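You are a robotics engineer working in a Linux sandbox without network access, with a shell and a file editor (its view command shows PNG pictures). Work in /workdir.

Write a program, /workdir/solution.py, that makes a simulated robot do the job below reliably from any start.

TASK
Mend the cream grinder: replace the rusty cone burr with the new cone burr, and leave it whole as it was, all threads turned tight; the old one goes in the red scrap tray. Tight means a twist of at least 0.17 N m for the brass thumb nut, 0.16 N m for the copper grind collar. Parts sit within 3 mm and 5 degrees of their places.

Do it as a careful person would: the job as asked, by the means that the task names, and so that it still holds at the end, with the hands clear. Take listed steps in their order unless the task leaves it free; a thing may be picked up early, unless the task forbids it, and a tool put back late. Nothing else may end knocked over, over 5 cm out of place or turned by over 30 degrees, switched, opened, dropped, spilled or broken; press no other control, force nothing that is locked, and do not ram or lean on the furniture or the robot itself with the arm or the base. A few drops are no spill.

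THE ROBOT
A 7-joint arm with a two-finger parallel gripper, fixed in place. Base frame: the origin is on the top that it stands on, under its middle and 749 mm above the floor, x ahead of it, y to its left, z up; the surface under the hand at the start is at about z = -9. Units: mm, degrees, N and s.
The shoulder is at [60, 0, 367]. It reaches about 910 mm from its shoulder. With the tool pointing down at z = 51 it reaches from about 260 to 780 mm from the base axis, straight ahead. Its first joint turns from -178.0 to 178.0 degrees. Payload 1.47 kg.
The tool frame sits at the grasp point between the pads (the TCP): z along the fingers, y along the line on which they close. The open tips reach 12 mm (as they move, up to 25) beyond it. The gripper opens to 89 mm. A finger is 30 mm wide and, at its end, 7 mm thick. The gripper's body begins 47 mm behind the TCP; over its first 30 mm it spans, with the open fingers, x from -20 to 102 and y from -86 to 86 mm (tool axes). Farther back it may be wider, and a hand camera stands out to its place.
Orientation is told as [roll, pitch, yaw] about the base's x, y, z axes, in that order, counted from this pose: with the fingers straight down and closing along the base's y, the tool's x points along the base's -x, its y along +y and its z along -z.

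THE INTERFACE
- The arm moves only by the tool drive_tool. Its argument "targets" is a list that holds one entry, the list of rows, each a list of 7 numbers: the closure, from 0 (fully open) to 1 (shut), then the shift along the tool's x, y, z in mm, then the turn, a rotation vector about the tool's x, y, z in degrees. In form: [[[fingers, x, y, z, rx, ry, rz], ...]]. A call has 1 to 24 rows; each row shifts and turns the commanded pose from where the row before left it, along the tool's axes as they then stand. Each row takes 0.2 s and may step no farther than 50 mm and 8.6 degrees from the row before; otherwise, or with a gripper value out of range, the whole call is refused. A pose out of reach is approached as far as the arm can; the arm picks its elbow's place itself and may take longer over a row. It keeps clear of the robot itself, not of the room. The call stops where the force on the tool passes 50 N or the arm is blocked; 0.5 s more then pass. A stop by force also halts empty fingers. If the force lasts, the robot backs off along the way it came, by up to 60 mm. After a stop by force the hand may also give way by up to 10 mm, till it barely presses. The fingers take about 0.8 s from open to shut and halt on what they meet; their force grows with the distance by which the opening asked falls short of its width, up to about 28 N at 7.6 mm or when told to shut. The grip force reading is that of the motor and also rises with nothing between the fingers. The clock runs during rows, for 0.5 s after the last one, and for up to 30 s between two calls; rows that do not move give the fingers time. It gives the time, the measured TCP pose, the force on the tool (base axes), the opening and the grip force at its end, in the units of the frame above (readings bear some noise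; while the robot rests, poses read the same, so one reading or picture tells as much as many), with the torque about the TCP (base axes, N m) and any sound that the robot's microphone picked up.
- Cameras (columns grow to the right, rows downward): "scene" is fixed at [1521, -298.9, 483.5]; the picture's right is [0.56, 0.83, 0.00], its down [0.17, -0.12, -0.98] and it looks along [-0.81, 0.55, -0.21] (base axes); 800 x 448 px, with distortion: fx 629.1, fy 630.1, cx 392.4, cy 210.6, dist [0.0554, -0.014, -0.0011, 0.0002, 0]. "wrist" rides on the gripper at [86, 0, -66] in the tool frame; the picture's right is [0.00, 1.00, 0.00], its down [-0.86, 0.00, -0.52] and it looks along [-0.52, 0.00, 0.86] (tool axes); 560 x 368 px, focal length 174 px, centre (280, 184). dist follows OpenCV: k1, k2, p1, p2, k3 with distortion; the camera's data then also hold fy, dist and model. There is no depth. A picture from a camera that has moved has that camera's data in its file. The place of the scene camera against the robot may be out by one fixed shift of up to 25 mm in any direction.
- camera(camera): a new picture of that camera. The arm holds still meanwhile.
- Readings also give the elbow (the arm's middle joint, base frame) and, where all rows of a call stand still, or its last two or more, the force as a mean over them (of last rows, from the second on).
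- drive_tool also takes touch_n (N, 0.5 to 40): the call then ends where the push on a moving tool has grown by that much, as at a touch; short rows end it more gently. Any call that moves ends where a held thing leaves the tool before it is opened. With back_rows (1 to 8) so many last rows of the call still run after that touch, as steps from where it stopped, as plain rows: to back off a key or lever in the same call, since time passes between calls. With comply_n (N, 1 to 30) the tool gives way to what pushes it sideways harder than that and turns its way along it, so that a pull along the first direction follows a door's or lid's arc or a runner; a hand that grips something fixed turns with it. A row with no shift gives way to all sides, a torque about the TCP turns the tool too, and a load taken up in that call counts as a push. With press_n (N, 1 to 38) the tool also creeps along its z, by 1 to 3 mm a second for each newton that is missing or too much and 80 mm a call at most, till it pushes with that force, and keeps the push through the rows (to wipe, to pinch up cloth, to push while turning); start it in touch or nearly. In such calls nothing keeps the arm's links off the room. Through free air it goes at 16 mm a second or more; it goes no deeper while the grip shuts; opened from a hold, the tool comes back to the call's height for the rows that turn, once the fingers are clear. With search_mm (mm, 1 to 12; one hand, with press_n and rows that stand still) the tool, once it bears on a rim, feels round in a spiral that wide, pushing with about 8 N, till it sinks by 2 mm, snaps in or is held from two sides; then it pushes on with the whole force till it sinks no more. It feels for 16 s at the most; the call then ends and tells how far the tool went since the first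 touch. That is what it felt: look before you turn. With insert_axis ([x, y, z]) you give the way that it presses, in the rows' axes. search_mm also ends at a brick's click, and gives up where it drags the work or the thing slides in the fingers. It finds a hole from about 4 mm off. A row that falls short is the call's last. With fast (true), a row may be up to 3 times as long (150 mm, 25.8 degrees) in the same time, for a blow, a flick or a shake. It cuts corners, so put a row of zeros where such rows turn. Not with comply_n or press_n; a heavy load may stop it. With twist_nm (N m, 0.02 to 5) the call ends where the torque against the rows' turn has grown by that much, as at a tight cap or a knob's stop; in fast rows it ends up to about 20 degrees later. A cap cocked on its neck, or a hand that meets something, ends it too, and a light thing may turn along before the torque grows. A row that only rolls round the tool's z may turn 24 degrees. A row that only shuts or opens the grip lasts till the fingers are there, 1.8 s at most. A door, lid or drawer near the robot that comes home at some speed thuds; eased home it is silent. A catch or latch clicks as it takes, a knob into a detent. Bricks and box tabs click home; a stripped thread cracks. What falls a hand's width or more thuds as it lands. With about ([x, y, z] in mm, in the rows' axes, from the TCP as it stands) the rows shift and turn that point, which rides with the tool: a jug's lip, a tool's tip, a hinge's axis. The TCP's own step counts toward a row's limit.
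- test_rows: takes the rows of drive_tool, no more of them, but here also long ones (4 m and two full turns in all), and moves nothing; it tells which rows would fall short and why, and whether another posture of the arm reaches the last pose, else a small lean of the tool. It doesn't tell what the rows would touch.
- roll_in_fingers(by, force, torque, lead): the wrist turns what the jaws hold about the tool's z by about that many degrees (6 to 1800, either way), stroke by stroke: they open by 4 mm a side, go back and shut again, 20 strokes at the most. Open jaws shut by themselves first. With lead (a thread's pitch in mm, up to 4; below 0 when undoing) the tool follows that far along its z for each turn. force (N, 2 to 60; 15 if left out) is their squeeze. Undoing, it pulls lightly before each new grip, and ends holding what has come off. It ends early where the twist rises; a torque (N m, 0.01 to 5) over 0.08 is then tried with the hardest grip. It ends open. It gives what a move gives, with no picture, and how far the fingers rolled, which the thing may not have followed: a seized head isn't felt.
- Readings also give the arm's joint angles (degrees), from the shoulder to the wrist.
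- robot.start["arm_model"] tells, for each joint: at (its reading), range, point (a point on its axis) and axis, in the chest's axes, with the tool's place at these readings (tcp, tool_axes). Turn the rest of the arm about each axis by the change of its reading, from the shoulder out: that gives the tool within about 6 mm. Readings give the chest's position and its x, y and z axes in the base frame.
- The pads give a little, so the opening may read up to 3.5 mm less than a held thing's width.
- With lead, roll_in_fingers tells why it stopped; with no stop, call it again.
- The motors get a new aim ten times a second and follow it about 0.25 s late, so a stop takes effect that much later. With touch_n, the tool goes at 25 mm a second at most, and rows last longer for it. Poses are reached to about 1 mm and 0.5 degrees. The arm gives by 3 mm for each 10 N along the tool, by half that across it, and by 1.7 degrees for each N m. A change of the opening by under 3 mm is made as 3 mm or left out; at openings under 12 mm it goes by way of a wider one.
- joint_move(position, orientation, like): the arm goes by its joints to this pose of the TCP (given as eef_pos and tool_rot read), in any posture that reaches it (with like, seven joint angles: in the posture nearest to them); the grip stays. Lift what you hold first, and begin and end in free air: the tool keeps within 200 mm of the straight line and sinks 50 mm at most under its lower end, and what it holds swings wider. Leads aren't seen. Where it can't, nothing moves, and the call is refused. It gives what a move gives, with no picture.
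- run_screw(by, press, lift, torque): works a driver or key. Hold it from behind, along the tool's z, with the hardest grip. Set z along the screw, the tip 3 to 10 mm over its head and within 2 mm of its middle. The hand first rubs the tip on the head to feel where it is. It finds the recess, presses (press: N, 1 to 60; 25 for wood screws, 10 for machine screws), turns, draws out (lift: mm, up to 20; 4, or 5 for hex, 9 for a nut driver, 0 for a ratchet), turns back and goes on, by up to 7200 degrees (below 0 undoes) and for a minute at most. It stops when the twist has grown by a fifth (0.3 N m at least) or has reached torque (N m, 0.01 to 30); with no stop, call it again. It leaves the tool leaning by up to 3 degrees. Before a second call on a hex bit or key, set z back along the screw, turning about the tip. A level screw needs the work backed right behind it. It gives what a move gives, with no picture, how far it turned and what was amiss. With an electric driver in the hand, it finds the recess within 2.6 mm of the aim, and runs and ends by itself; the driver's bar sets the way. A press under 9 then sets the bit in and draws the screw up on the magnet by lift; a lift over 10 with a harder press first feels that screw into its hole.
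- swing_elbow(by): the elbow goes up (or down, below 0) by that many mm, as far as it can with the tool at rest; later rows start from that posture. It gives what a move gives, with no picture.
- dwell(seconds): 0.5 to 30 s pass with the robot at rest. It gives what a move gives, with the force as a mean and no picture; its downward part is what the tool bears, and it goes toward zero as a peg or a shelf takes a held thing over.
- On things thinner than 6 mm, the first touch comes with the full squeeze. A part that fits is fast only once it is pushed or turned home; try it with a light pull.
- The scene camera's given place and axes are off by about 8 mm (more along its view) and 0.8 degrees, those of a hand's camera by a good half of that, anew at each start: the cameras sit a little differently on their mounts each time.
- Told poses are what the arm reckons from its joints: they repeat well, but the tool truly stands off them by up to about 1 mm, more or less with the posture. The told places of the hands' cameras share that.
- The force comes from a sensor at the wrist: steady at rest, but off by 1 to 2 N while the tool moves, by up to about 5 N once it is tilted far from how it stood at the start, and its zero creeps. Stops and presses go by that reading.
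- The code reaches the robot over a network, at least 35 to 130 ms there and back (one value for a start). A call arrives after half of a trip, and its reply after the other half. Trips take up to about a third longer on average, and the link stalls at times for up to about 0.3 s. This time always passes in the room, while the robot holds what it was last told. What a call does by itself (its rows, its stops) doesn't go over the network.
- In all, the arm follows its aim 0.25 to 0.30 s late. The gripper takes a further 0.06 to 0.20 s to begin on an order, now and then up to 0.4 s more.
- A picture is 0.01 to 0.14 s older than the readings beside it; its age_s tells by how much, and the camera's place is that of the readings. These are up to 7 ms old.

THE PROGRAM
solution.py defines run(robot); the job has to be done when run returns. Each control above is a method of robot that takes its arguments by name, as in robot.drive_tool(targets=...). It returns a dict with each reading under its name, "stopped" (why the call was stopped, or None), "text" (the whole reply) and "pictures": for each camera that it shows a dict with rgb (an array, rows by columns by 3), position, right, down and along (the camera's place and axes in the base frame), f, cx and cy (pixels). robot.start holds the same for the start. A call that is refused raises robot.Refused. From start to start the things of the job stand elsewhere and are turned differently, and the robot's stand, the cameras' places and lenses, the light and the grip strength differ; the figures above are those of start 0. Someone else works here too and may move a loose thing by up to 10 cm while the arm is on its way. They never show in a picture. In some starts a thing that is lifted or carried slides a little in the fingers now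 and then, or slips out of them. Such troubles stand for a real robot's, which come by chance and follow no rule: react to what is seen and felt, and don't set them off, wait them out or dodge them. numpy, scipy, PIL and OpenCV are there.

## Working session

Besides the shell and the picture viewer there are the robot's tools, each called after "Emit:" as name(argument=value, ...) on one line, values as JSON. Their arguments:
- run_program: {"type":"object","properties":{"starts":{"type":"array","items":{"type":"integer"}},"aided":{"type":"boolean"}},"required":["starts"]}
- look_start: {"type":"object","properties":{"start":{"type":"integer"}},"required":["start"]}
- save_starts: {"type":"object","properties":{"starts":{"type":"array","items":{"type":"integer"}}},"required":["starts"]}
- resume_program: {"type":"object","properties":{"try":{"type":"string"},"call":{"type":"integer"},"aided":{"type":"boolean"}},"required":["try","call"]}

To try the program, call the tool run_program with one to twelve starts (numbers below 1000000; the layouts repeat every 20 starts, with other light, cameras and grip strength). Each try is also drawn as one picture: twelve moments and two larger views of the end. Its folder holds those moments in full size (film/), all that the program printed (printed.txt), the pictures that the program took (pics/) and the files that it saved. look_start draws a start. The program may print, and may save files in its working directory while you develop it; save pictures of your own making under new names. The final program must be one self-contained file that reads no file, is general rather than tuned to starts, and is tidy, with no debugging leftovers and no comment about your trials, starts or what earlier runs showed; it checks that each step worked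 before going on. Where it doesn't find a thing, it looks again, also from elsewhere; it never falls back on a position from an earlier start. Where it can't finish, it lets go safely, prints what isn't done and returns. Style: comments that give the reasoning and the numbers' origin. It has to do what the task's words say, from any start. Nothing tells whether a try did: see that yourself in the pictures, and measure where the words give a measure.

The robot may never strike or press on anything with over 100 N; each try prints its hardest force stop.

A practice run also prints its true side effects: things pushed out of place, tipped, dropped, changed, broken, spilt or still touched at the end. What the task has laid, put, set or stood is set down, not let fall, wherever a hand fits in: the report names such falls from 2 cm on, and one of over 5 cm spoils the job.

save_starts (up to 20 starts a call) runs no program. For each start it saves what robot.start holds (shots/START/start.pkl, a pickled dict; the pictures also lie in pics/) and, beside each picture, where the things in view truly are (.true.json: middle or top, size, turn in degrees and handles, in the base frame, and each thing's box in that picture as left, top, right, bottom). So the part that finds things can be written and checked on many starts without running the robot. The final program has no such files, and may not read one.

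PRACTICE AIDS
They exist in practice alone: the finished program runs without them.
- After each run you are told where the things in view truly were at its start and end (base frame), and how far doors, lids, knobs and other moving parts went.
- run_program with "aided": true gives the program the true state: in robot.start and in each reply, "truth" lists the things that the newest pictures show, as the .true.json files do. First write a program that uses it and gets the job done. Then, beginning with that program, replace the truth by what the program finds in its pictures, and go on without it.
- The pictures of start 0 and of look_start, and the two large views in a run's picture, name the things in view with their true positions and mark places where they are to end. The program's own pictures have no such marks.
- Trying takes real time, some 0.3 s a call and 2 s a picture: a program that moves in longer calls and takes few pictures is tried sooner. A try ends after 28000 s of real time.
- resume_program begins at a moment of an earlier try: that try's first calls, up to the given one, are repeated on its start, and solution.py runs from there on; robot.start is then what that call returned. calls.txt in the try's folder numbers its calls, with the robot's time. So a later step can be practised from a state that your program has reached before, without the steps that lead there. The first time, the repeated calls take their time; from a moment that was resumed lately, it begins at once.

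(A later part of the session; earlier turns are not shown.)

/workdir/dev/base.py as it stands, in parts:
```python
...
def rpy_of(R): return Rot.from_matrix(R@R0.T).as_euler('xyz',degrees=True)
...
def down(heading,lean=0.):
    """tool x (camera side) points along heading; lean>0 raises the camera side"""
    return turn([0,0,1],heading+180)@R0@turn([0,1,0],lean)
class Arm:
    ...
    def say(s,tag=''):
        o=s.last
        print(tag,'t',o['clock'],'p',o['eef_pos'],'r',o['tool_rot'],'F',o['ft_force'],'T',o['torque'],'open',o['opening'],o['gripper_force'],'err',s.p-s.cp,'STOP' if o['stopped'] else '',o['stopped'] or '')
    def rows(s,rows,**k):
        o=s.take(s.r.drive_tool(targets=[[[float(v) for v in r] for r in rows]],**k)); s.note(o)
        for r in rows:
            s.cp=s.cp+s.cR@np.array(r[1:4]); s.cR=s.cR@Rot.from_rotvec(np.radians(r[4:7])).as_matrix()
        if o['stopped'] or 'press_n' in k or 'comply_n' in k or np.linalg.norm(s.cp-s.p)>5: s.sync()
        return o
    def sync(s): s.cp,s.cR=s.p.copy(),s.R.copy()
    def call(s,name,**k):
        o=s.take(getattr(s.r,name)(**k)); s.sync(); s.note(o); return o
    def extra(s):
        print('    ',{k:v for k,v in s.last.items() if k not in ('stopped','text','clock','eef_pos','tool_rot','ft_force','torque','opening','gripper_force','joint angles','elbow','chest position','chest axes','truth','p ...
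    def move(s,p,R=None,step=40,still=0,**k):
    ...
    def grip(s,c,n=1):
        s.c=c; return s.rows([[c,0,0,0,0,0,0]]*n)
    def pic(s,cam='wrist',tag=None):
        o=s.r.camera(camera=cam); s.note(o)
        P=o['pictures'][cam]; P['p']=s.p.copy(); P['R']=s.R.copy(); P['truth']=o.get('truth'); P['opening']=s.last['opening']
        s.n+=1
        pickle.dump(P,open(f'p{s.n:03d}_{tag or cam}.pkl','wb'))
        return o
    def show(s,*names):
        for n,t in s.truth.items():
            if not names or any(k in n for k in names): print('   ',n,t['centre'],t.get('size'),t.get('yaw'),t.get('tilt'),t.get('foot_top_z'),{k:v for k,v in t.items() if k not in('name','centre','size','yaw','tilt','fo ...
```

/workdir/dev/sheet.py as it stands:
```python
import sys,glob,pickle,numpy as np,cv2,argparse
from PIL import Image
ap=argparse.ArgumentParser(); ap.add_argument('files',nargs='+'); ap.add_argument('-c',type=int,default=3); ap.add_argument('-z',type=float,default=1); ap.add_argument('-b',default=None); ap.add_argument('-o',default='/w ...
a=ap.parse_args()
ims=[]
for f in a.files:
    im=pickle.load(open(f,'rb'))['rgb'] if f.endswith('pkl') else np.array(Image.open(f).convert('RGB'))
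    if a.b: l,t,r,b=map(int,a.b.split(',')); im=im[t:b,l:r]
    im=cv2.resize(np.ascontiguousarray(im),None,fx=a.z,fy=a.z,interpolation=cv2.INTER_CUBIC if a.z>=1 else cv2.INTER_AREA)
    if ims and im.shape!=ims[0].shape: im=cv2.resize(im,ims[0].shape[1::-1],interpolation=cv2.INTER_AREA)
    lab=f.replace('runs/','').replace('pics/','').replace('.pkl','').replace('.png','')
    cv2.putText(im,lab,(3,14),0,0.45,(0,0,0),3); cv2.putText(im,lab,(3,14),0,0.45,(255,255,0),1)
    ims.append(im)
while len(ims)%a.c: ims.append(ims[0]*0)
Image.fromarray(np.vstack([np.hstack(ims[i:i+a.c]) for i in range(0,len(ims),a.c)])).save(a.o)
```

View /workdir/v/s.png

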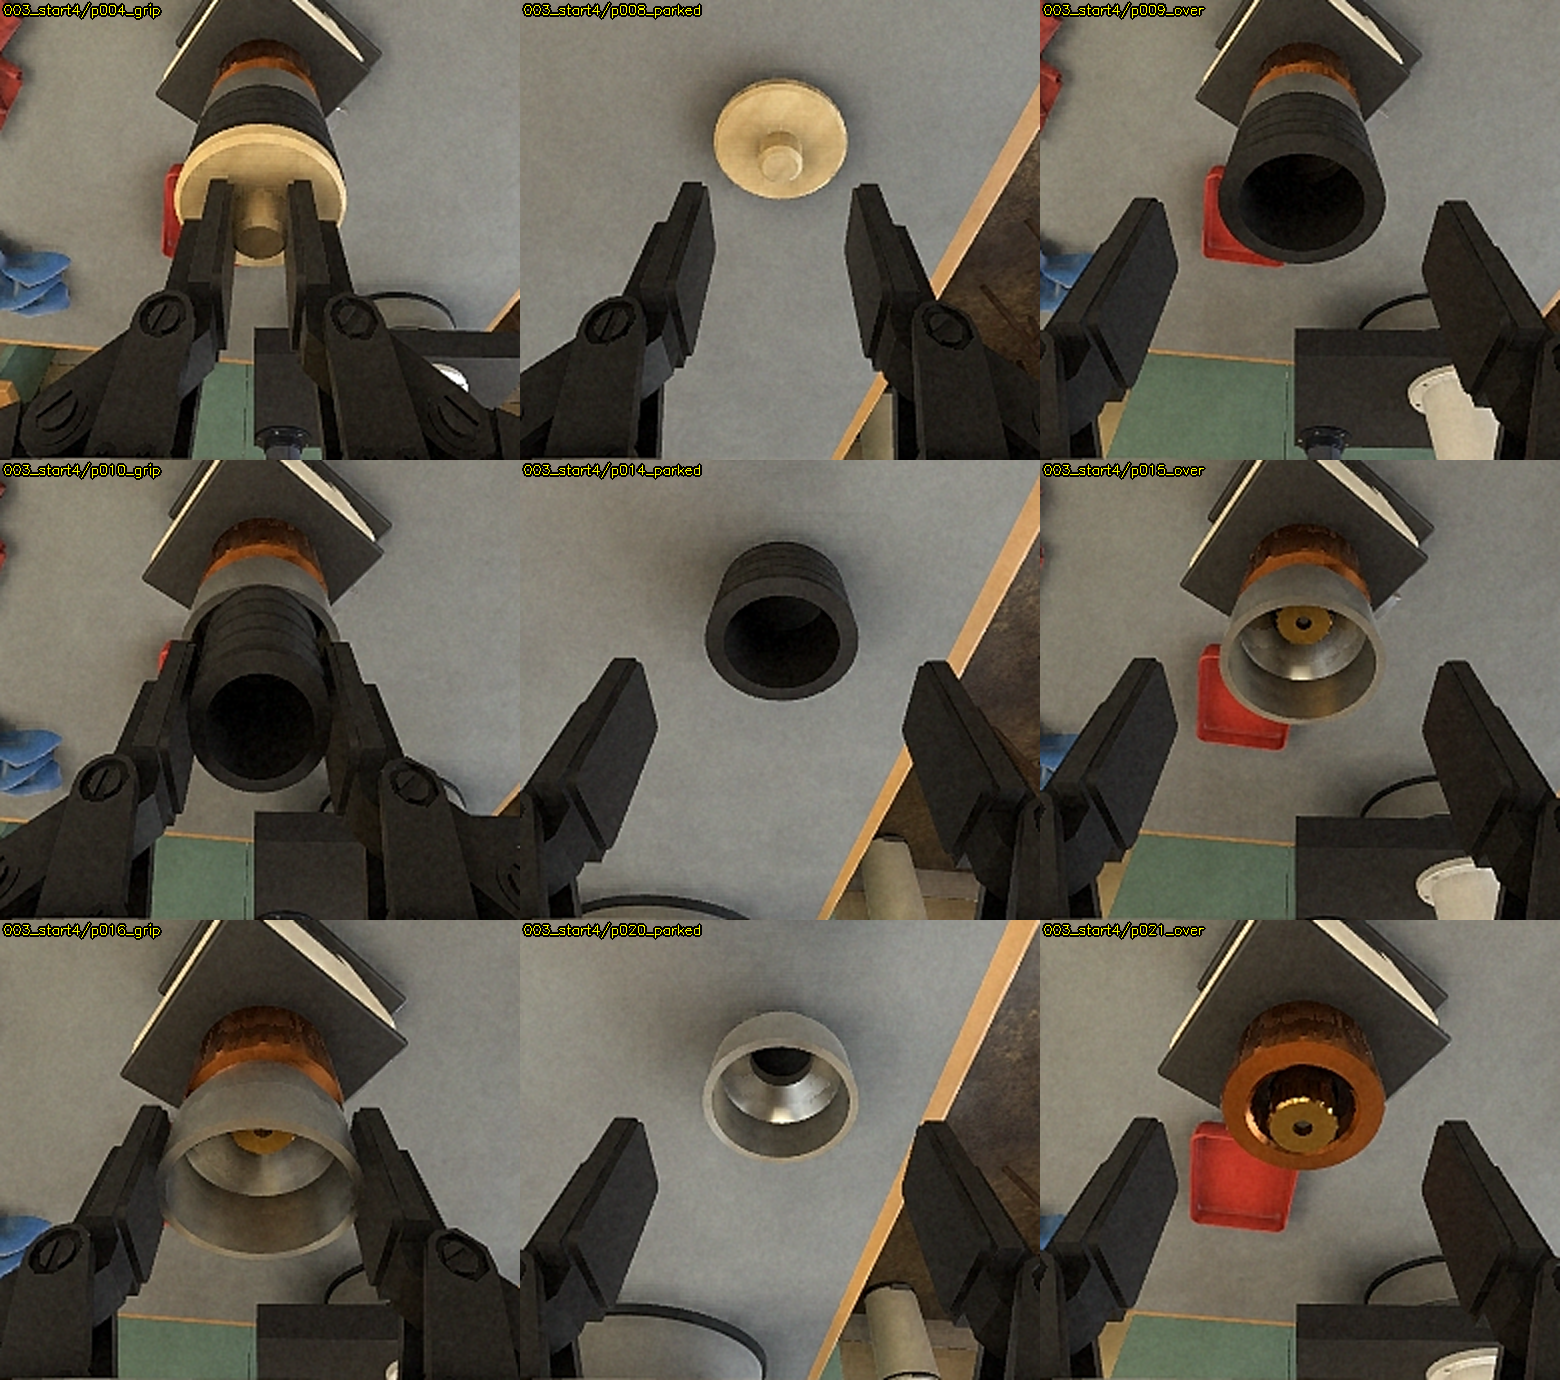

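View /workdir/v/z.png

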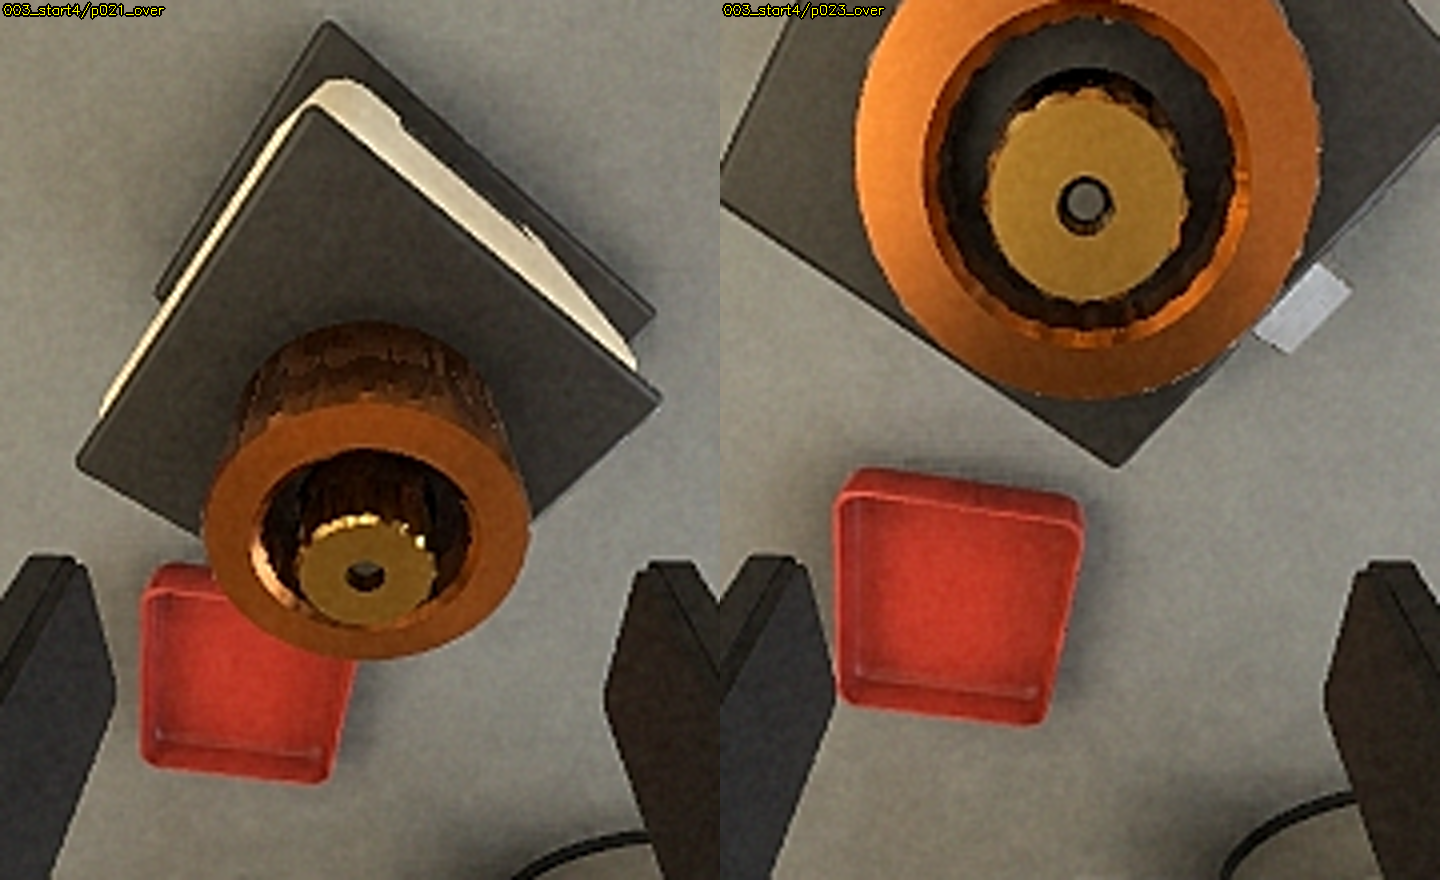

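View /workdir/v/y.png

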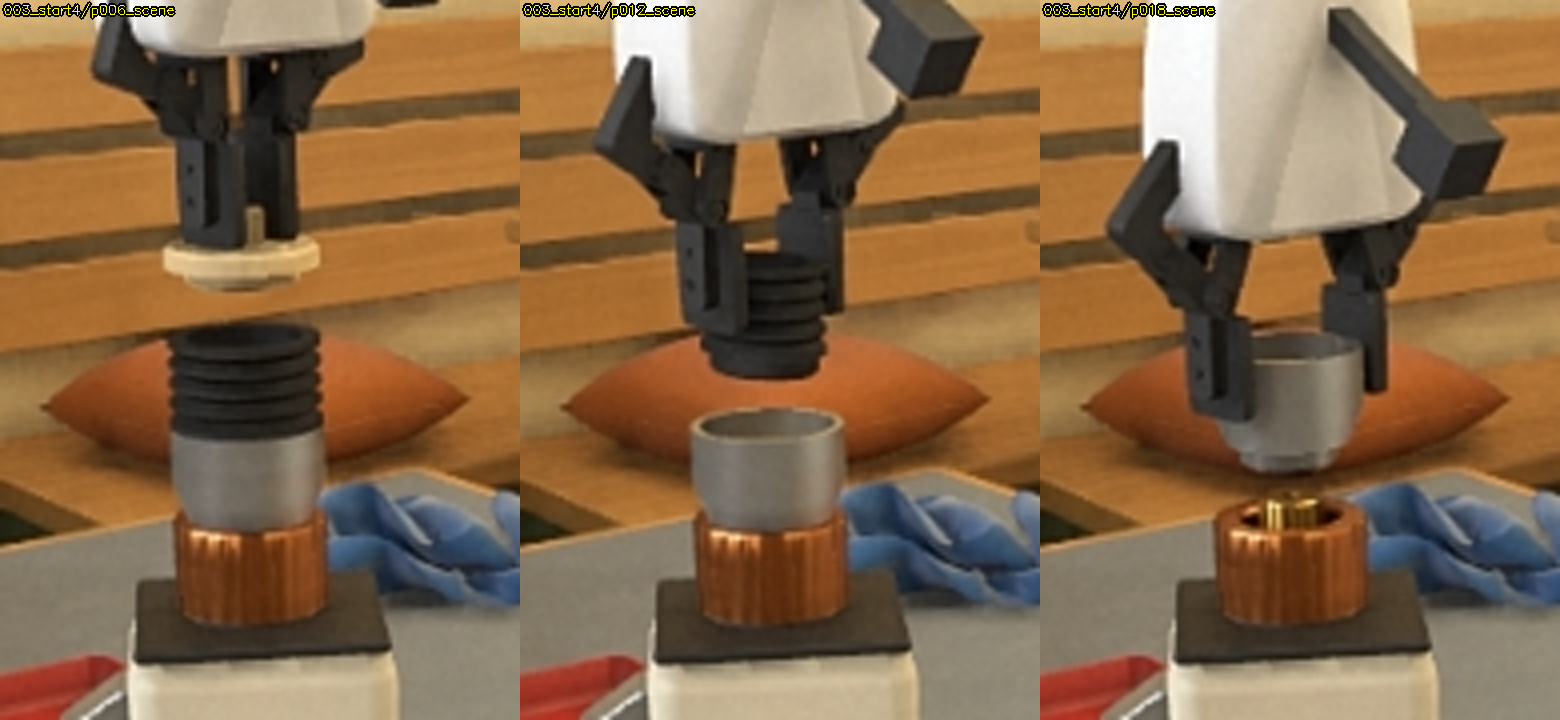

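View /workdir/v/x.png

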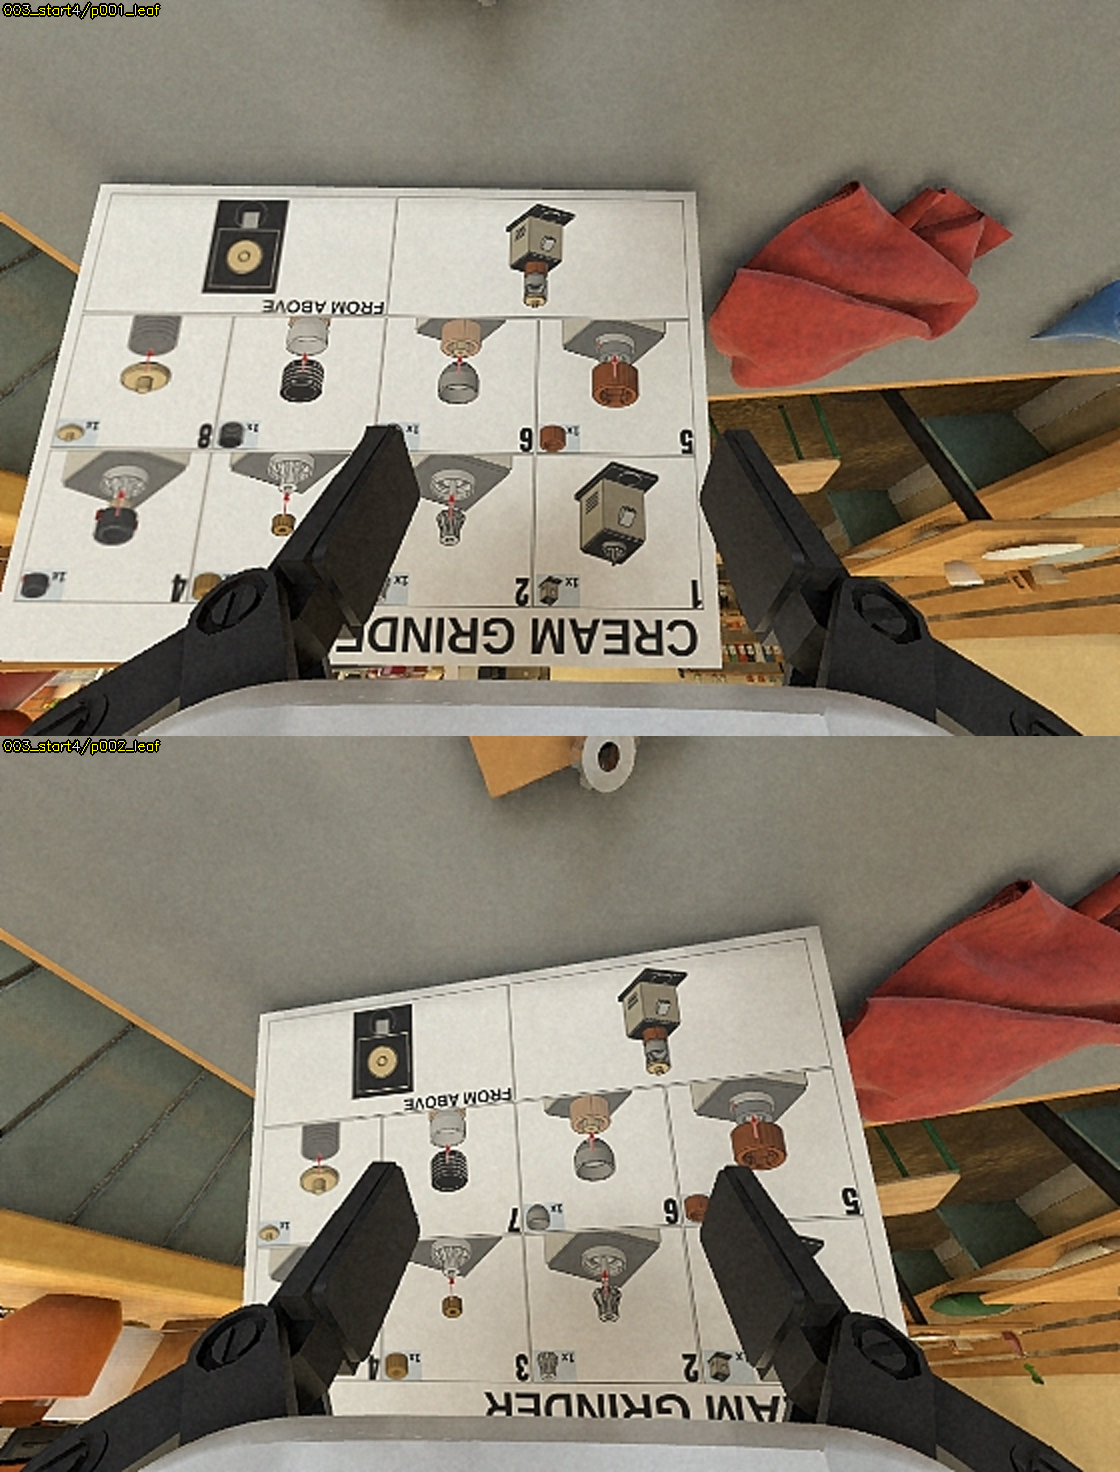

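```bash
cd /workdir/dev; python3 - <<'EOF'
s=open('base.py').read()
old=s[s.index("        for r in rows:\n            s.cp="):s.index("    def sync(s)")]
new='''        import re
        m=re.search(r'row (\\d+)',o['stopped'] or ''); k0=int(m.group(1)) if m else None
        for i,r in enumerate(rows):
            d=s.cR@np.array(r[1:4]); w=np.radians(r[4:7]); f=1.
            if k0==i+1:
                if np.linalg.norm(w)*30>np.linalg.norm(d): f=Rot.from_matrix(s.cR.T@s.R).as_rotvec()@w/(w@w)
                elif d@d>0: f=(s.p-s.cp)@d/(d@d)
            s.cp=s.cp+f*d; s.cR=s.cR@Rot.from_rotvec(f*w).as_matrix()
            if k0==i+1: break
        if (o['stopped'] and not m) or 'press_n' in k or 'comply_n' in k or np.linalg.norm(s.cp-s.p)>8: s.sync()
        return o
'''
s=s.replace(old,new).replace("o['stopped'] or '')\n    def rows","(o['stopped'] or '')[:60])\n    def rows")
open('base.py','w').write(s)
EOF
cat > e3.py <<'EOF'
def run(robot):
    a=Arm(robot); a.pic()
    g=np.array([495,210.]); z0=-6; az=26
    a.call('joint_move',position=[g[0],g[1],240.],orientation=list(rpy_of(down(az))),like=list(a.q)); a.say('jm'); a.cp=np.array([g[0],g[1],240.]); a.cR=down(az)
    for i in range(3): a.rows([[a.c,0,0,0,0,0,0]]); a.say('zero')
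    for i in range(5): a.rows([[a.c,0,0.3,0,0,0,0]]); a.say('y+.3')
    for i in range(5): a.rows([[a.c,0,-0.3,0,0,0,0]]); a.say('y-.3')
    for i in range(3): a.rows([[a.c,0.3,0,0,0,0,0]]); a.say('x+.3')
    for i in range(3): a.rows([[a.c,-0.3,0,0,0,0,0]]); a.say('x-.3')
    a.move([*g,170],touch_n=5); a.say('at')
    a.grip(1,3); a.say('grip')
    for i in range(6):
        a.rows([[1,0,0,0,0,0,-3]]); a.say('t-3'); a.show('coll','cream')
    for i in range(8):
        o=a.call('roll_in_fingers',by=-180,force=25,lead=-2); a.say('roll'); a.extra(); a.show('coll','cream')
        if o['gripper_force']>5: break
    print(o['text'])
    a.pic(); a.pic('scene')
    for dz in (1,1,2,4,8,30):
        a.move(a.cp+[0,0,dz],still=2,touch_n=6); a.say(f'lift {dz}'); a.show('coll')
    a.pic(); a.pic('scene'); a.show('ring','rust','nut')
EOF
cat base.py e3.py > ../solution.py
```

```text
(no output)
```

Emit:
resume_program(try="003_start4", call=93, aided=true)

```text
start 4: the program ran to its end; ended at 267 s after 45 calls; force stops 0; side effects: burr collar is still touched; picture: runs/004_start4/film.png
truly, at the start (base frame, mm): cream grinder middle [483.0, 195.0, 85.0], turned -38.0 degrees; new cone burr middle [710.0, 272.0, 21.0], turned -136.0 degrees; dosing hopper middle [495.0, 210.0, 184.0], turned -38.0 degrees; bellows middle [495.0, 210.0, 220.0], turned -38.0 degrees; bellows lid middle [495.0, 210.0, 248.0], turned -38.0 degrees; copper grind collar middle [495.0, 210.0, 154.0], turned -38.0 degrees; red scrap tray top [271.0, 275.0, -2.0], turned -10.0 degrees
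truly, at the end (base frame, mm): cream grinder middle [483.0, 195.0, 85.0], turned -38.0 degrees; new cone burr middle [710.0, 272.0, 21.0], turned -136.0 degrees; ring burr middle [495.0, 210.0, 149.0], turned -38.0 degrees; dosing hopper middle [359.0, -128.0, 16.0], turned -36.0 degrees; bellows middle [459.0, -129.0, 15.0], turned -36.0 degrees; bellows lid middle [561.0, -129.0, 8.0], turned -38.0 degrees; brass thumb nut middle [495.0, 210.0, 172.0], turned -38.0 degrees; copper grind collar middle [494.0, 210.0, 190.0], turned -18.0 degrees; rusty cone burr middle [495.0, 210.0, 151.0], turned -38.0 degrees; red scrap tray top [271.0, 275.0, -2.0], turned -10.0 degrees; spare part card middle [711.0, 233.0, 6.0], turned -8.0 degrees; red scrap tray middle [271.0, 275.0, 6.0], turned -10.0 degrees; red t-shirt middle [506.0, 544.0, 16.0], its own corners (two of the hem, then the upper outer ends) [[522.0, 492.0, -3.0], [500.0, 549.0, -5.0], [571.0, 569.0, -5.0], [386.0, 516.0, -5.0]], the middle of its top edge [477.0, 594.0, -4.0], 22% lying open; grinder leaflet middle [841.0, 445.0, 126.0], turned -16.0 degrees
2, 210.0, 181.4] r [0.4, 0.0, 44.5] F [0.3, 0.2, -0.7] T [-0.02, 0.03, 0.0] open 58.7 27.9 err [0. 0. 0.] STOP it has come off its thread and is still held
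     {'fingers rolled': -180.0, 'strokes': 2}
    cream grinder [483.0, 195.0, 85.0] [116.0, 162.0, 182.0] -38.0 0 [-6.0, 176.0] {}
    copper grind collar [495.0, 210.0, 165.0] [59.0, 59.0, 34.0] -19.0 1 [148.0, 183.0] {}
clock: 258.5
eef_pos: [497.2, 210.0, 181.4]
tool_rot: [0.4, 0.0, 44.5]
ft_force: [0.3, 0.2, -0.7]
torque: [-0.02, 0.03, 0.0]
opening: 58.7
gripper_force: 27.9
joint angles: [-30.8, 28.1, 59.1, 122.4, -32.8, 47.3, -175.8]
elbow: [221.9, -44.0, 613.0]
chest position: [-0.1, 0.1, 366.8]
chest axes: [[1.0, 0.0, 0.0], [0.0, 1.0, 0.0], [0.0, 0.0, 1.0]]
fingers rolled: -180.0
strokes: 2
stopped: it has come off its thread and is still held
lift 1 t 260.0 p [497.0, 209.8, 182.5] r [0.4, 0.0, 44.5] F [0.1, 0.1, -1.1] T [-0.02, 0.02, 0.0] open 58.7 27.8 err [-0.2 -0.2  0.1]  
    copper grind collar [495.0, 210.0, 166.0] [59.0, 59.0, 34.0] -19.0 1 [149.0, 184.0] {}
lift 1 t 261.2 p [497.0, 209.9, 183.8] r [0.4, 0.0, 44.5] F [0.7, 0.4, -1.1] T [-0.05, 0.11, 0.0] open 58.7 27.7 err [-0.2 -0.1  0.4]  
    copper grind collar [495.0, 210.0, 168.0] [59.0, 59.0, 34.0] -19.0 1 [150.0, 185.0] {}
lift 2 t 262.4 p [497.1, 209.9, 185.8] r [0.4, 0.0, 44.5] F [0.6, 0.4, -0.9] T [-0.06, 0.09, 0.0] open 58.7 27.4 err [-0.1 -0.1  0.4]  
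    copper grind collar [495.0, 210.0, 170.0] [59.0, 59.0, 34.0] -19.0 1 [152.0, 187.0] {}
lift 4 t 263.6 p [496.5, 210.4, 190.0] r [0.4, 0.0, 44.6] F [-0.8, 1.3, 0.4] T [-0.05, 0.07, 0.01] open 58.7 27.4 err [-0.7  0.4  0.6]  
    copper grind collar [495.0, 210.0, 160.0] [59.0, 59.0, 34.0] -18.0 0 [143.0, 177.0] {}
lift 8 t 264.6 p [496.7, 210.0, 190.0] r [0.4, -0.1, 44.5] F [0.5, 0.4, -0.2] T [-0.04, 0.04, 0.0] open 58.7 27.0 err [-0.5  0.  -7.4] STOP stopped in row 2: the force on the tool changed by as much a
    copper grind collar [495.0, 210.0, 160.0] [59.0, 59.0, 34.0] -18.0 0 [143.0, 177.0] {}
lift 30 t 266.7 p [496.4, 210.7, 219.9] r [0.4, 0.0, 44.5] F [0.6, 0.2, -1.1] T [-0.04, 0.08, 0.0] open 58.7 27.3 err [-0.8  0.7 -7.5]  
    copper grind collar [494.0, 210.0, 190.0] [59.0, 59.0, 34.0] -18.0 0 [173.0, 207.0] {}
    ring burr [495.0, 210.0, 149.0] [51.0, 43.0, 22.0] -38.0 0 [138.0, 160.0] {}
    brass thumb nut [495.0, 210.0, 172.0] [24.0, 24.0, 13.0] -38.0 0 [166.0, 179.0] {}
    rusty cone burr [495.0, 210.0, 151.0] [31.0, 31.0, 30.0] -38.0 0 [136.0, 166.0] {}
```

```bash
cd /workdir; d=$(ls -d runs/* | tail -1); cut -c1-400 $d/printed.txt | head -62; ls $d
```

```text
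jm t 128.7 p [495.4, 210.4, 240.1] r [0.0, -0.1, -153.7] F [0.2, 0.7, -0.1] T [-0.1, 0.03, 0.0] open 79.6 0.1 err [0. 0. 0.]  
zero t 129.5 p [495.1, 210.4, 240.0] r [0.0, -0.1, -153.8] F [0.2, 0.6, -0.1] T [-0.08, 0.03, 0.0] open 79.6 0.1 err [0.1 0.4 0. ]  
zero t 130.2 p [495.2, 210.4, 240.0] r [0.0, -0.1, -153.8] F [0.1, 0.6, -0.1] T [-0.08, 0.01, 0.0] open 79.6 0.0 err [0.2 0.4 0. ]  
zero t 131.0 p [495.1, 210.4, 240.0] r [0.0, -0.1, -153.8] F [0.0, 0.5, 0.0] T [-0.08, 0.0, 0.0] open 79.6 0.0 err [0.1 0.4 0. ]  
y+.3 t 131.8 p [495.1, 210.4, 240.0] r [0.0, -0.1, -153.8] F [0.1, 0.7, -0.1] T [-0.11, 0.01, 0.0] open 79.6 0.2 err [-0.03  0.67  0.  ]  
y+.3 t 132.6 p [495.8, 209.5, 240.0] r [0.0, -0.1, -153.8] F [0.1, 0.6, -0.3] T [-0.09, 0.02, 0.0] open 79.6 0.1 err [0.54 0.04 0.  ]  
y+.3 t 133.4 p [495.7, 209.6, 240.0] r [0.0, -0.1, -153.8] F [0.1, 0.7, -0.1] T [-0.11, 0.01, 0.0] open 79.6 0.0 err [0.31 0.41 0.  ]  
y+.3 t 134.1 p [495.7, 209.6, 240.0] r [0.0, -0.1, -153.8] F [0.1, 0.6, -0.2] T [-0.09, 0.01, 0.0] open 79.6 0.0 err [0.17 0.68 0.  ]  
y+.3 t 134.9 p [495.7, 209.6, 240.0] r [0.0, -0.1, -153.8] F [0.0, 0.7, -0.3] T [-0.09, 0.01, 0.0] open 79.6 0.1 err [0.04 0.95 0.  ]  
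y-.3 t 135.7 p [495.7, 209.6, 240.0] r [0.0, -0.1, -153.8] F [0.1, 0.7, -0.3] T [-0.09, 0.01, 0.0] open 79.6 0.0 err [0.17 0.68 0.  ]  
y-.3 t 136.5 p [495.7, 209.6, 240.0] r [0.0, -0.1, -153.8] F [0.0, 0.7, -0.1] T [-0.09, 0.01, 0.0] open 79.6 0.1 err [0.31 0.41 0.  ]  
y-.3 t 137.3 p [495.7, 209.6, 240.0] r [0.0, -0.1, -153.8] F [0.0, 0.7, -0.2] T [-0.09, 0.0, 0.0] open 79.6 0.0 err [0.44 0.14 0.  ]  
y-.3 t 138.0 p [495.7, 209.6, 240.0] r [0.0, -0.1, -153.8] F [0.1, 0.7, -0.3] T [-0.1, 0.01, -0.01] open 79.6 0.0 err [ 0.57 -0.13  0.  ]  
y-.3 t 138.8 p [495.0, 210.2, 239.8] r [0.0, -0.1, -153.8] F [0.1, 0.7, -0.2] T [-0.1, 0.0, 0.0] open 79.6 0.0 err [ 0.   0.2 -0.2]  
x+.3 t 139.6 p [495.1, 210.2, 239.9] r [0.0, -0.1, -153.8] F [0.1, 0.6, -0.3] T [-0.08, 0.01, 0.0] open 79.6 0.1 err [-0.17  0.07 -0.1 ]  
x+.3 t 140.4 p [495.1, 210.2, 239.9] r [0.0, -0.1, -153.8] F [0.2, 0.5, -0.4] T [-0.07, 0.03, 0.0] open 79.6 0.1 err [-0.44 -0.06 -0.1 ]  
x+.3 t 141.2 p [495.9, 211.2, 240.0] r [0.0, -0.1, -153.8] F [0.4, 0.4, -0.3] T [-0.06, 0.05, 0.0] open 79.6 0.2 err [0.09 0.81 0.  ]  
x-.3 t 141.9 p [495.9, 211.0, 239.9] r [0.0, -0.1, -153.8] F [0.3, 0.5, -0.3] T [-0.07, 0.04, 0.0] open 79.6 0.0 err [ 0.36  0.74 -0.1 ]  
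x-.3 t 142.7 p [495.1, 210.2, 239.5] r [0.0, -0.2, -153.8] F [0.2, 0.5, -0.1] T [-0.08, 0.02, 0.0] open 79.6 0.1 err [-0.17  0.07 -0.5 ]  
x-.3 t 143.5 p [495.2, 210.4, 239.7] r [0.0, -0.1, -153.8] F [0.2, 0.5, -0.1] T [-0.06, 0.02, 0.0] open 79.6 0.0 err [ 0.2  0.4 -0.3]  
at t 146.9 p [495.3, 210.7, 170.2] r [0.0, -0.2, -153.8] F [0.3, 0.5, 0.1] T [-0.06, 0.04, 0.01] open 79.6 0.1 err [0.3 0.7 0.2]  
grip t 148.6 p [495.7, 209.4, 170.6] r [0.1, -0.1, -153.9] F [2.4, -1.2, -0.5] T [-0.08, 0.08, 0.04] open 58.7 27.5 err [ 0.7 -0.6  0.6]  
t-3 t 149.4 p [495.7, 209.4, 170.6] r [0.1, -0.1, -151.5] F [2.5, -1.2, -0.3] T [-0.05, 0.09, -0.29] open 58.7 28.0 err [ 0.7 -0.6  0.6]  
    cream grinder [483.0, 195.0, 85.0] [116.0, 162.0, 182.0] -38.0 0 [-6.0, 176.0] {}
    copper grind collar [495.0, 210.0, 154.0] [59.0, 59.0, 34.0] -35.0 0 [137.0, 171.0] {}
t-3 t 150.2 p [495.7, 209.5, 170.6] r [0.1, -0.1, -148.4] F [2.6, -1.0, 0.0] T [-0.09, 0.09, -0.28] open 58.7 27.2 err [ 0.7 -0.5  0.6]  
    cream grinder [483.0, 195.0, 85.0] [116.0, 162.0, 182.0] -38.0 0 [-6.0, 176.0] {}
    copper grind collar [495.0, 210.0, 154.0] [59.0, 59.0, 34.0] -32.0 0 [137.0, 171.0] {}
t-3 t 151.0 p [495.7, 209.5, 170.6] r [0.0, -0.1, -145.5] F [2.2, -1.2, -0.1] T [-0.04, 0.05, -0.26] open 58.7 28.1 err [ 0.7 -0.5  0.6]  
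    cream grinder [483.0, 195.0, 85.0] [116.0, 162.0, 182.0] -38.0 0 [-6.0, 176.0] {}
    copper grind collar [495.0, 210.0, 154.0] [59.0, 59.0, 34.0] -29.0 0 [137.0, 171.0] {}
t-3 t 151.8 p [495.7, 209.5, 170.7] r [0.0, -0.1, -142.6] F [2.2, -0.9, -0.1] T [-0.08, 0.03, -0.24] open 58.7 28.0 err [ 0.7 -0.5  0.7]  
    cream grinder [483.0, 195.0, 85.0] [116.0, 162.0, 182.0] -38.0 0 [-6.0, 176.0] {}
    copper grind collar [495.0, 210.0, 154.0] [59.0, 59.0, 34.0] -26.0 0 [137.0, 171.0] {}
t-3 t 152.5 p [495.6, 209.5, 170.7] r [0.0, -0.1, -139.6] F [2.3, -1.3, 0.0] T [-0.05, 0.03, -0.2] open 58.7 28.0 err [ 0.6 -0.5  0.7]  
    cream grinder [483.0, 195.0, 85.0] [116.0, 162.0, 182.0] -38.0 0 [-6.0, 176.0] {}
    copper grind collar [495.0, 210.0, 154.0] [59.0, 59.0, 34.0] -23.0 0 [137.0, 171.0] {}
t-3 t 153.3 p [495.6, 209.6, 170.7] r [0.0, -0.1, -136.6] F [2.5, -1.6, -0.1] T [-0.04, 0.05, -0.17] open 58.7 28.0 err [ 0.6 -0.4  0.7]  
    cream grinder [483.0, 195.0, 85.0] [116.0, 162.0, 182.0] -38.0 0 [-6.0, 176.0] {}
    copper grind collar [495.0, 210.0, 154.0] [59.0, 59.0, 34.0] -20.0 0 [137.0, 171.0] {}
roll t 164.0 p [494.5, 208.6, 171.2] r [-0.1, 0.0, 43.7] F [0.3, 0.5, 0.0] T [-0.07, 0.05, 0.0] open 73.2 0.1 err [0. 0. 0.]  
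     {'mean force': [0.28, 0.5, 0.0], 'fingers rolled': -180.0, 'strokes': 2}
    cream grinder [483.0, 195.0, 85.0] [116.0, 162.0, 182.0] -38.0 0 [-6.0, 176.0] {}
    copper grind collar [495.0, 210.0, 155.0] [59.0, 59.0, 34.0] 160.0 0 [138.0, 172.0] {}
roll t 183.6 p [495.5, 209.4, 172.5] r [0.1, 0.0, 44.1] F [0.6, 0.2, -0.2] T [-0.03, 0.08, 0.0] open 73.2 0.0 err [0. 0. 0.]  
     {'mean force': [0.49, 0.29, -0.15], 'fingers rolled': -180.0, 'strokes': 2}
    cream grinder [483.0, 195.0, 85.0] [116.0, 162.0, 182.0] -38.0 0 [-6.0, 176.0] {}
    copper grind collar [495.0, 210.0, 156.0] [59.0, 59.0, 34.0] -19.0 0 [139.0, 173.0] {}
roll t 202.9 p [494.2, 208.3, 173.4] r [0.0, 0.1, 44.2] F [0.7, 0.4, -0.1] T [-0.05, 0.1, 0.0] open 73.2 0.1 err [0. 0. 0.]  
     {'mean force': [0.71, 0.24, -0.02], 'fingers rolled': -180.0, 'strokes': 2}
    cream grinder [483.0, 195.0, 85.0] [116.0, 162.0, 182.0] -38.0 0 [-6.0, 176.0] {}
    copper grind collar [495.0, 210.0, 157.0] [59.0, 59.0, 34.0] 161.0 0 [140.0, 174.0] {}
roll t 222.1 p [496.3, 210.3, 174.3] r [-0.3, 0.1, 44.5] F [0.3, 0.5, 0.0] T [-0.07, 0.04, 0.0] open 73.2 0.0 err [0. 0. 0.]  
     {'mean force': [0.24, 0.4, -0.04], 'fingers rolled': -180.0, 'strokes': 2}
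    cream grinder [483.0, 195.0, 85.0] [116.0, 162.0, 182.0] -38.0 0 [-6.0, 176.0] {}
    copper grind collar [495.0, 210.0, 158.0] [59.0, 59.0, 34.0] -19.0 0 [141.0, 175.0] {}
roll t 241.4 p [493.9, 207.7, 175.2] r [0.2, 0.0, 44.6] F [0.7, 0.3, -0.2] T [-0.04, 0.1, 0.0] open 73.2 0.1 err [0. 0. 0.]  
     {'mean force': [0.69, 0.31, -0.25], 'fingers rolled': -180.0, 'strokes': 2}
    cream grinder [483.0, 195.0, 85.0] [116.0, 162.0, 182.0] -38.0 0 [-6.0, 176.0] {}
    copper grind collar [495.0, 210.0, 159.0] [59.0, 59.0, 34.0] 161.0 0 [142.0, 176.0] {}
roll t 258.5 p [497.2, 210.0, 181.4] r [0.4, 0.0, 44.5] F [0.3, 0.2, -0.7] T [-0.02, 0.03, 0.0] open 58.7 27.9 err [0. 0. 0.] STOP it has come off its thread and is still held
     {'fingers rolled': -180.0, 'strokes': 2}
calls.txt
film
film.png
p001_wrist.pkl
p002_wrist.pkl
p003_scene.pkl
p004_wrist.pkl
p005_scene.pkl
pics
printed.txt
solution.py
```

```bash
cd /workdir; d=runs/004_start4; python3 dev/sheet.py $d/p00{2,4}*.pkl -c 2 -z 4 -b 190,80,370,300 -o v/z.png;  python3 dev/sheet.py $d/p00{3,5}*.pkl -c 2 -z 6 -b 280,170,390,270 -o v/y.png; tail -3 $d/calls.txt
```

```text
136 266.7 s drive_tool
137 266.8 s camera
138 266.9 s camera
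```

View /workdir/v/z.png

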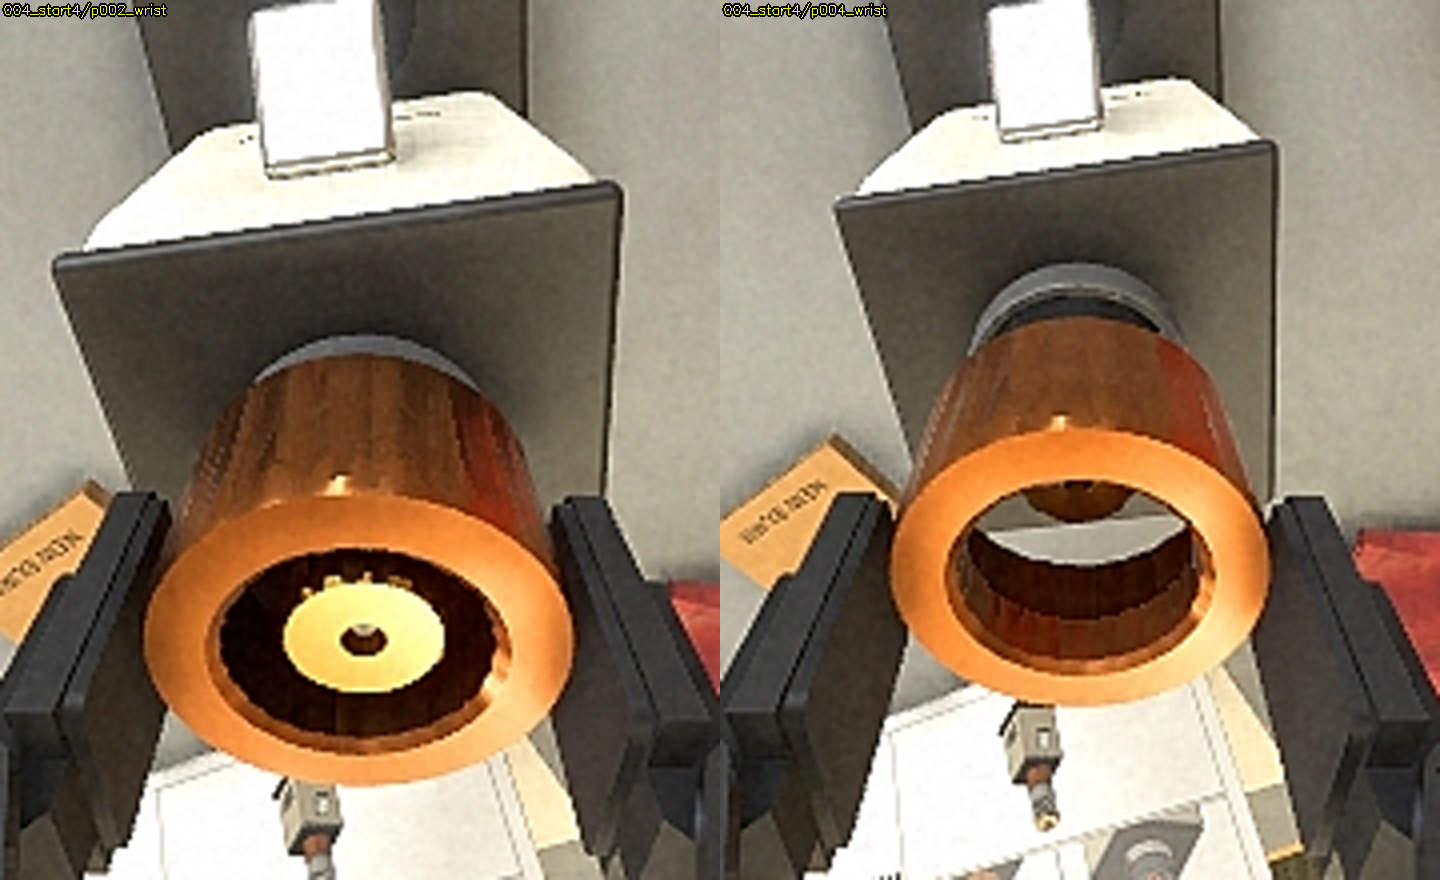

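View /workdir/v/y.png

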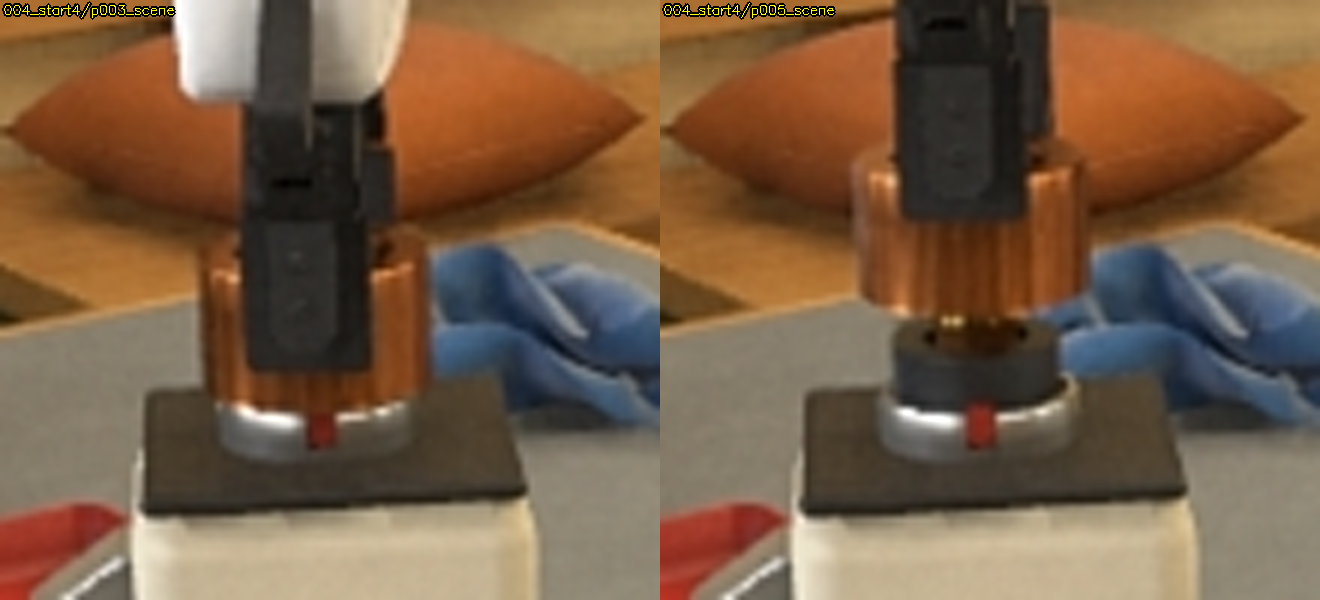

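```bash
cd /workdir/dev; cat > e4.py <<'EOF'
def spin(a,deg,lead=0,**k):
    n=int(np.ceil(abs(deg)/24))
    return a.rows([[a.c,0,0,lead*deg/360/n,0,0,deg/n]]*n,**k)
def run(robot):
    a=Arm(robot); t0=time.time()
    g=np.array([495,210.]); z0=-6; az=26
    def T(s): print('   real',s,round(time.time()-t0,1))
    a.move(a.cp+[0,0,30])
    a.call('joint_move',position=[560,-20,240.],orientation=list(rpy_of(down(0))),like=[0,0,0,100,0,80,0]); a.say('jm'); a.cp=np.array([560,-20,240.]); a.cR=down(0); a.show('coll')
    a.move([560,-20,55]); a.move([560,-20,20],step=4,touch_n=3); a.say('set'); a.grip(0.1); a.move(a.cp+[0,0,30]); a.pic(tag='collar'); T('collar')
    a.move([560,-20,240]); a.move([*g,240],down(-38)); a.c=1-65/89; a.move([*g,205]); a.pic(tag='ring')
    a.move([*g,175]); a.grip(1); a.say('ring')
    for dz in (1,3,6,35):
        a.move(a.cp+[0,0,dz]); a.say(f'lift {dz}'); a.show('ring')
    a.pic(tag='ringheld'); a.pic('scene')
    a.move([460,-20,220],down(0)); a.move([460,-20,50]); a.move([460,-20,20],step=4,touch_n=3); a.say('set'); a.grip(0.25); a.move(a.cp+[0,0,30]); a.pic(tag='ring'); a.show('ring');T('ring')
    a.move([460,-20,240]); a.move([*g,240],down(az)); a.c=1-40/89; a.move([*g,215]); a.pic(tag='nut'); a.pic('scene')
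    a.move([*g,193]); spin(a,150); a.say('wound'); print(a.q)
    for i in range(14):
        a.grip(1); a.say('grip'); T('grip')
        if i==0:
            for j in range(3): spin(a,-4); a.say('t'); a.show('nut','rust')
        try: spin(a,-288 if i==0 else -300,1.)
        except robot.Refused as e:
            print(e); spin(a,-288 if i==0 else -300,1.,fast=True)
        a.say('spun'); print(a.q); T('spun'); a.show('nut','rust')
        a.rows([[1,0,0,-2,0,0,0]]); a.say('pull'); a.show('nut')
        if a.last['ft_force'][2]>-2: break
        a.rows([[1,0,0,2,0,0,0]]); a.grip(1-34/89); spin(a,300); T('back')
    a.move(a.cp+[0,0,25]); a.pic(tag='nutheld'); a.pic('scene')
    a.move([380,-20,220],down(0)); a.move([380,-20,40]); a.move([380,-20,10],step=4,touch_n=3); a.say('set'); a.grip(0.45); a.move(a.cp+[0,0,30]); a.pic(tag='nut'); a.show('nut');T('nut')
    a.move([380,-20,240]); a.move([*g,240],down(az)); a.c=1-50/89; a.move([*g,205]); a.pic(tag='rusty'); a.pic('scene')
    a.move([*g,179]); a.grip(1); a.say('rusty')
    for dz in (1,3,6,15,30):
        a.move(a.cp+[0,0,dz]); a.say(f'lift {dz}'); a.show('rust')
    a.pic(tag='rustyheld'); a.pic('scene')
    a.move([271,275,235],down(50)); a.move([271,275,60]); a.move([271,275,25],step=4,touch_n=3); a.say('set'); a.grip(0.45); a.move(a.cp+[0,0,30]); a.pic(tag='tray'); a.show('rust');T('rust')
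    a.move([271,275,235]); a.c=0; a.move([*g,235],down(az)); a.move([*g,195]); a.pic(tag='bare'); a.pic('scene')
    a.move([g[0]-55,g[1]-27,190]); a.pic(tag='bare')
    a.move([*g,235])
EOF
cat base.py e4.py > ../solution.py
```

```text
(no output)
```

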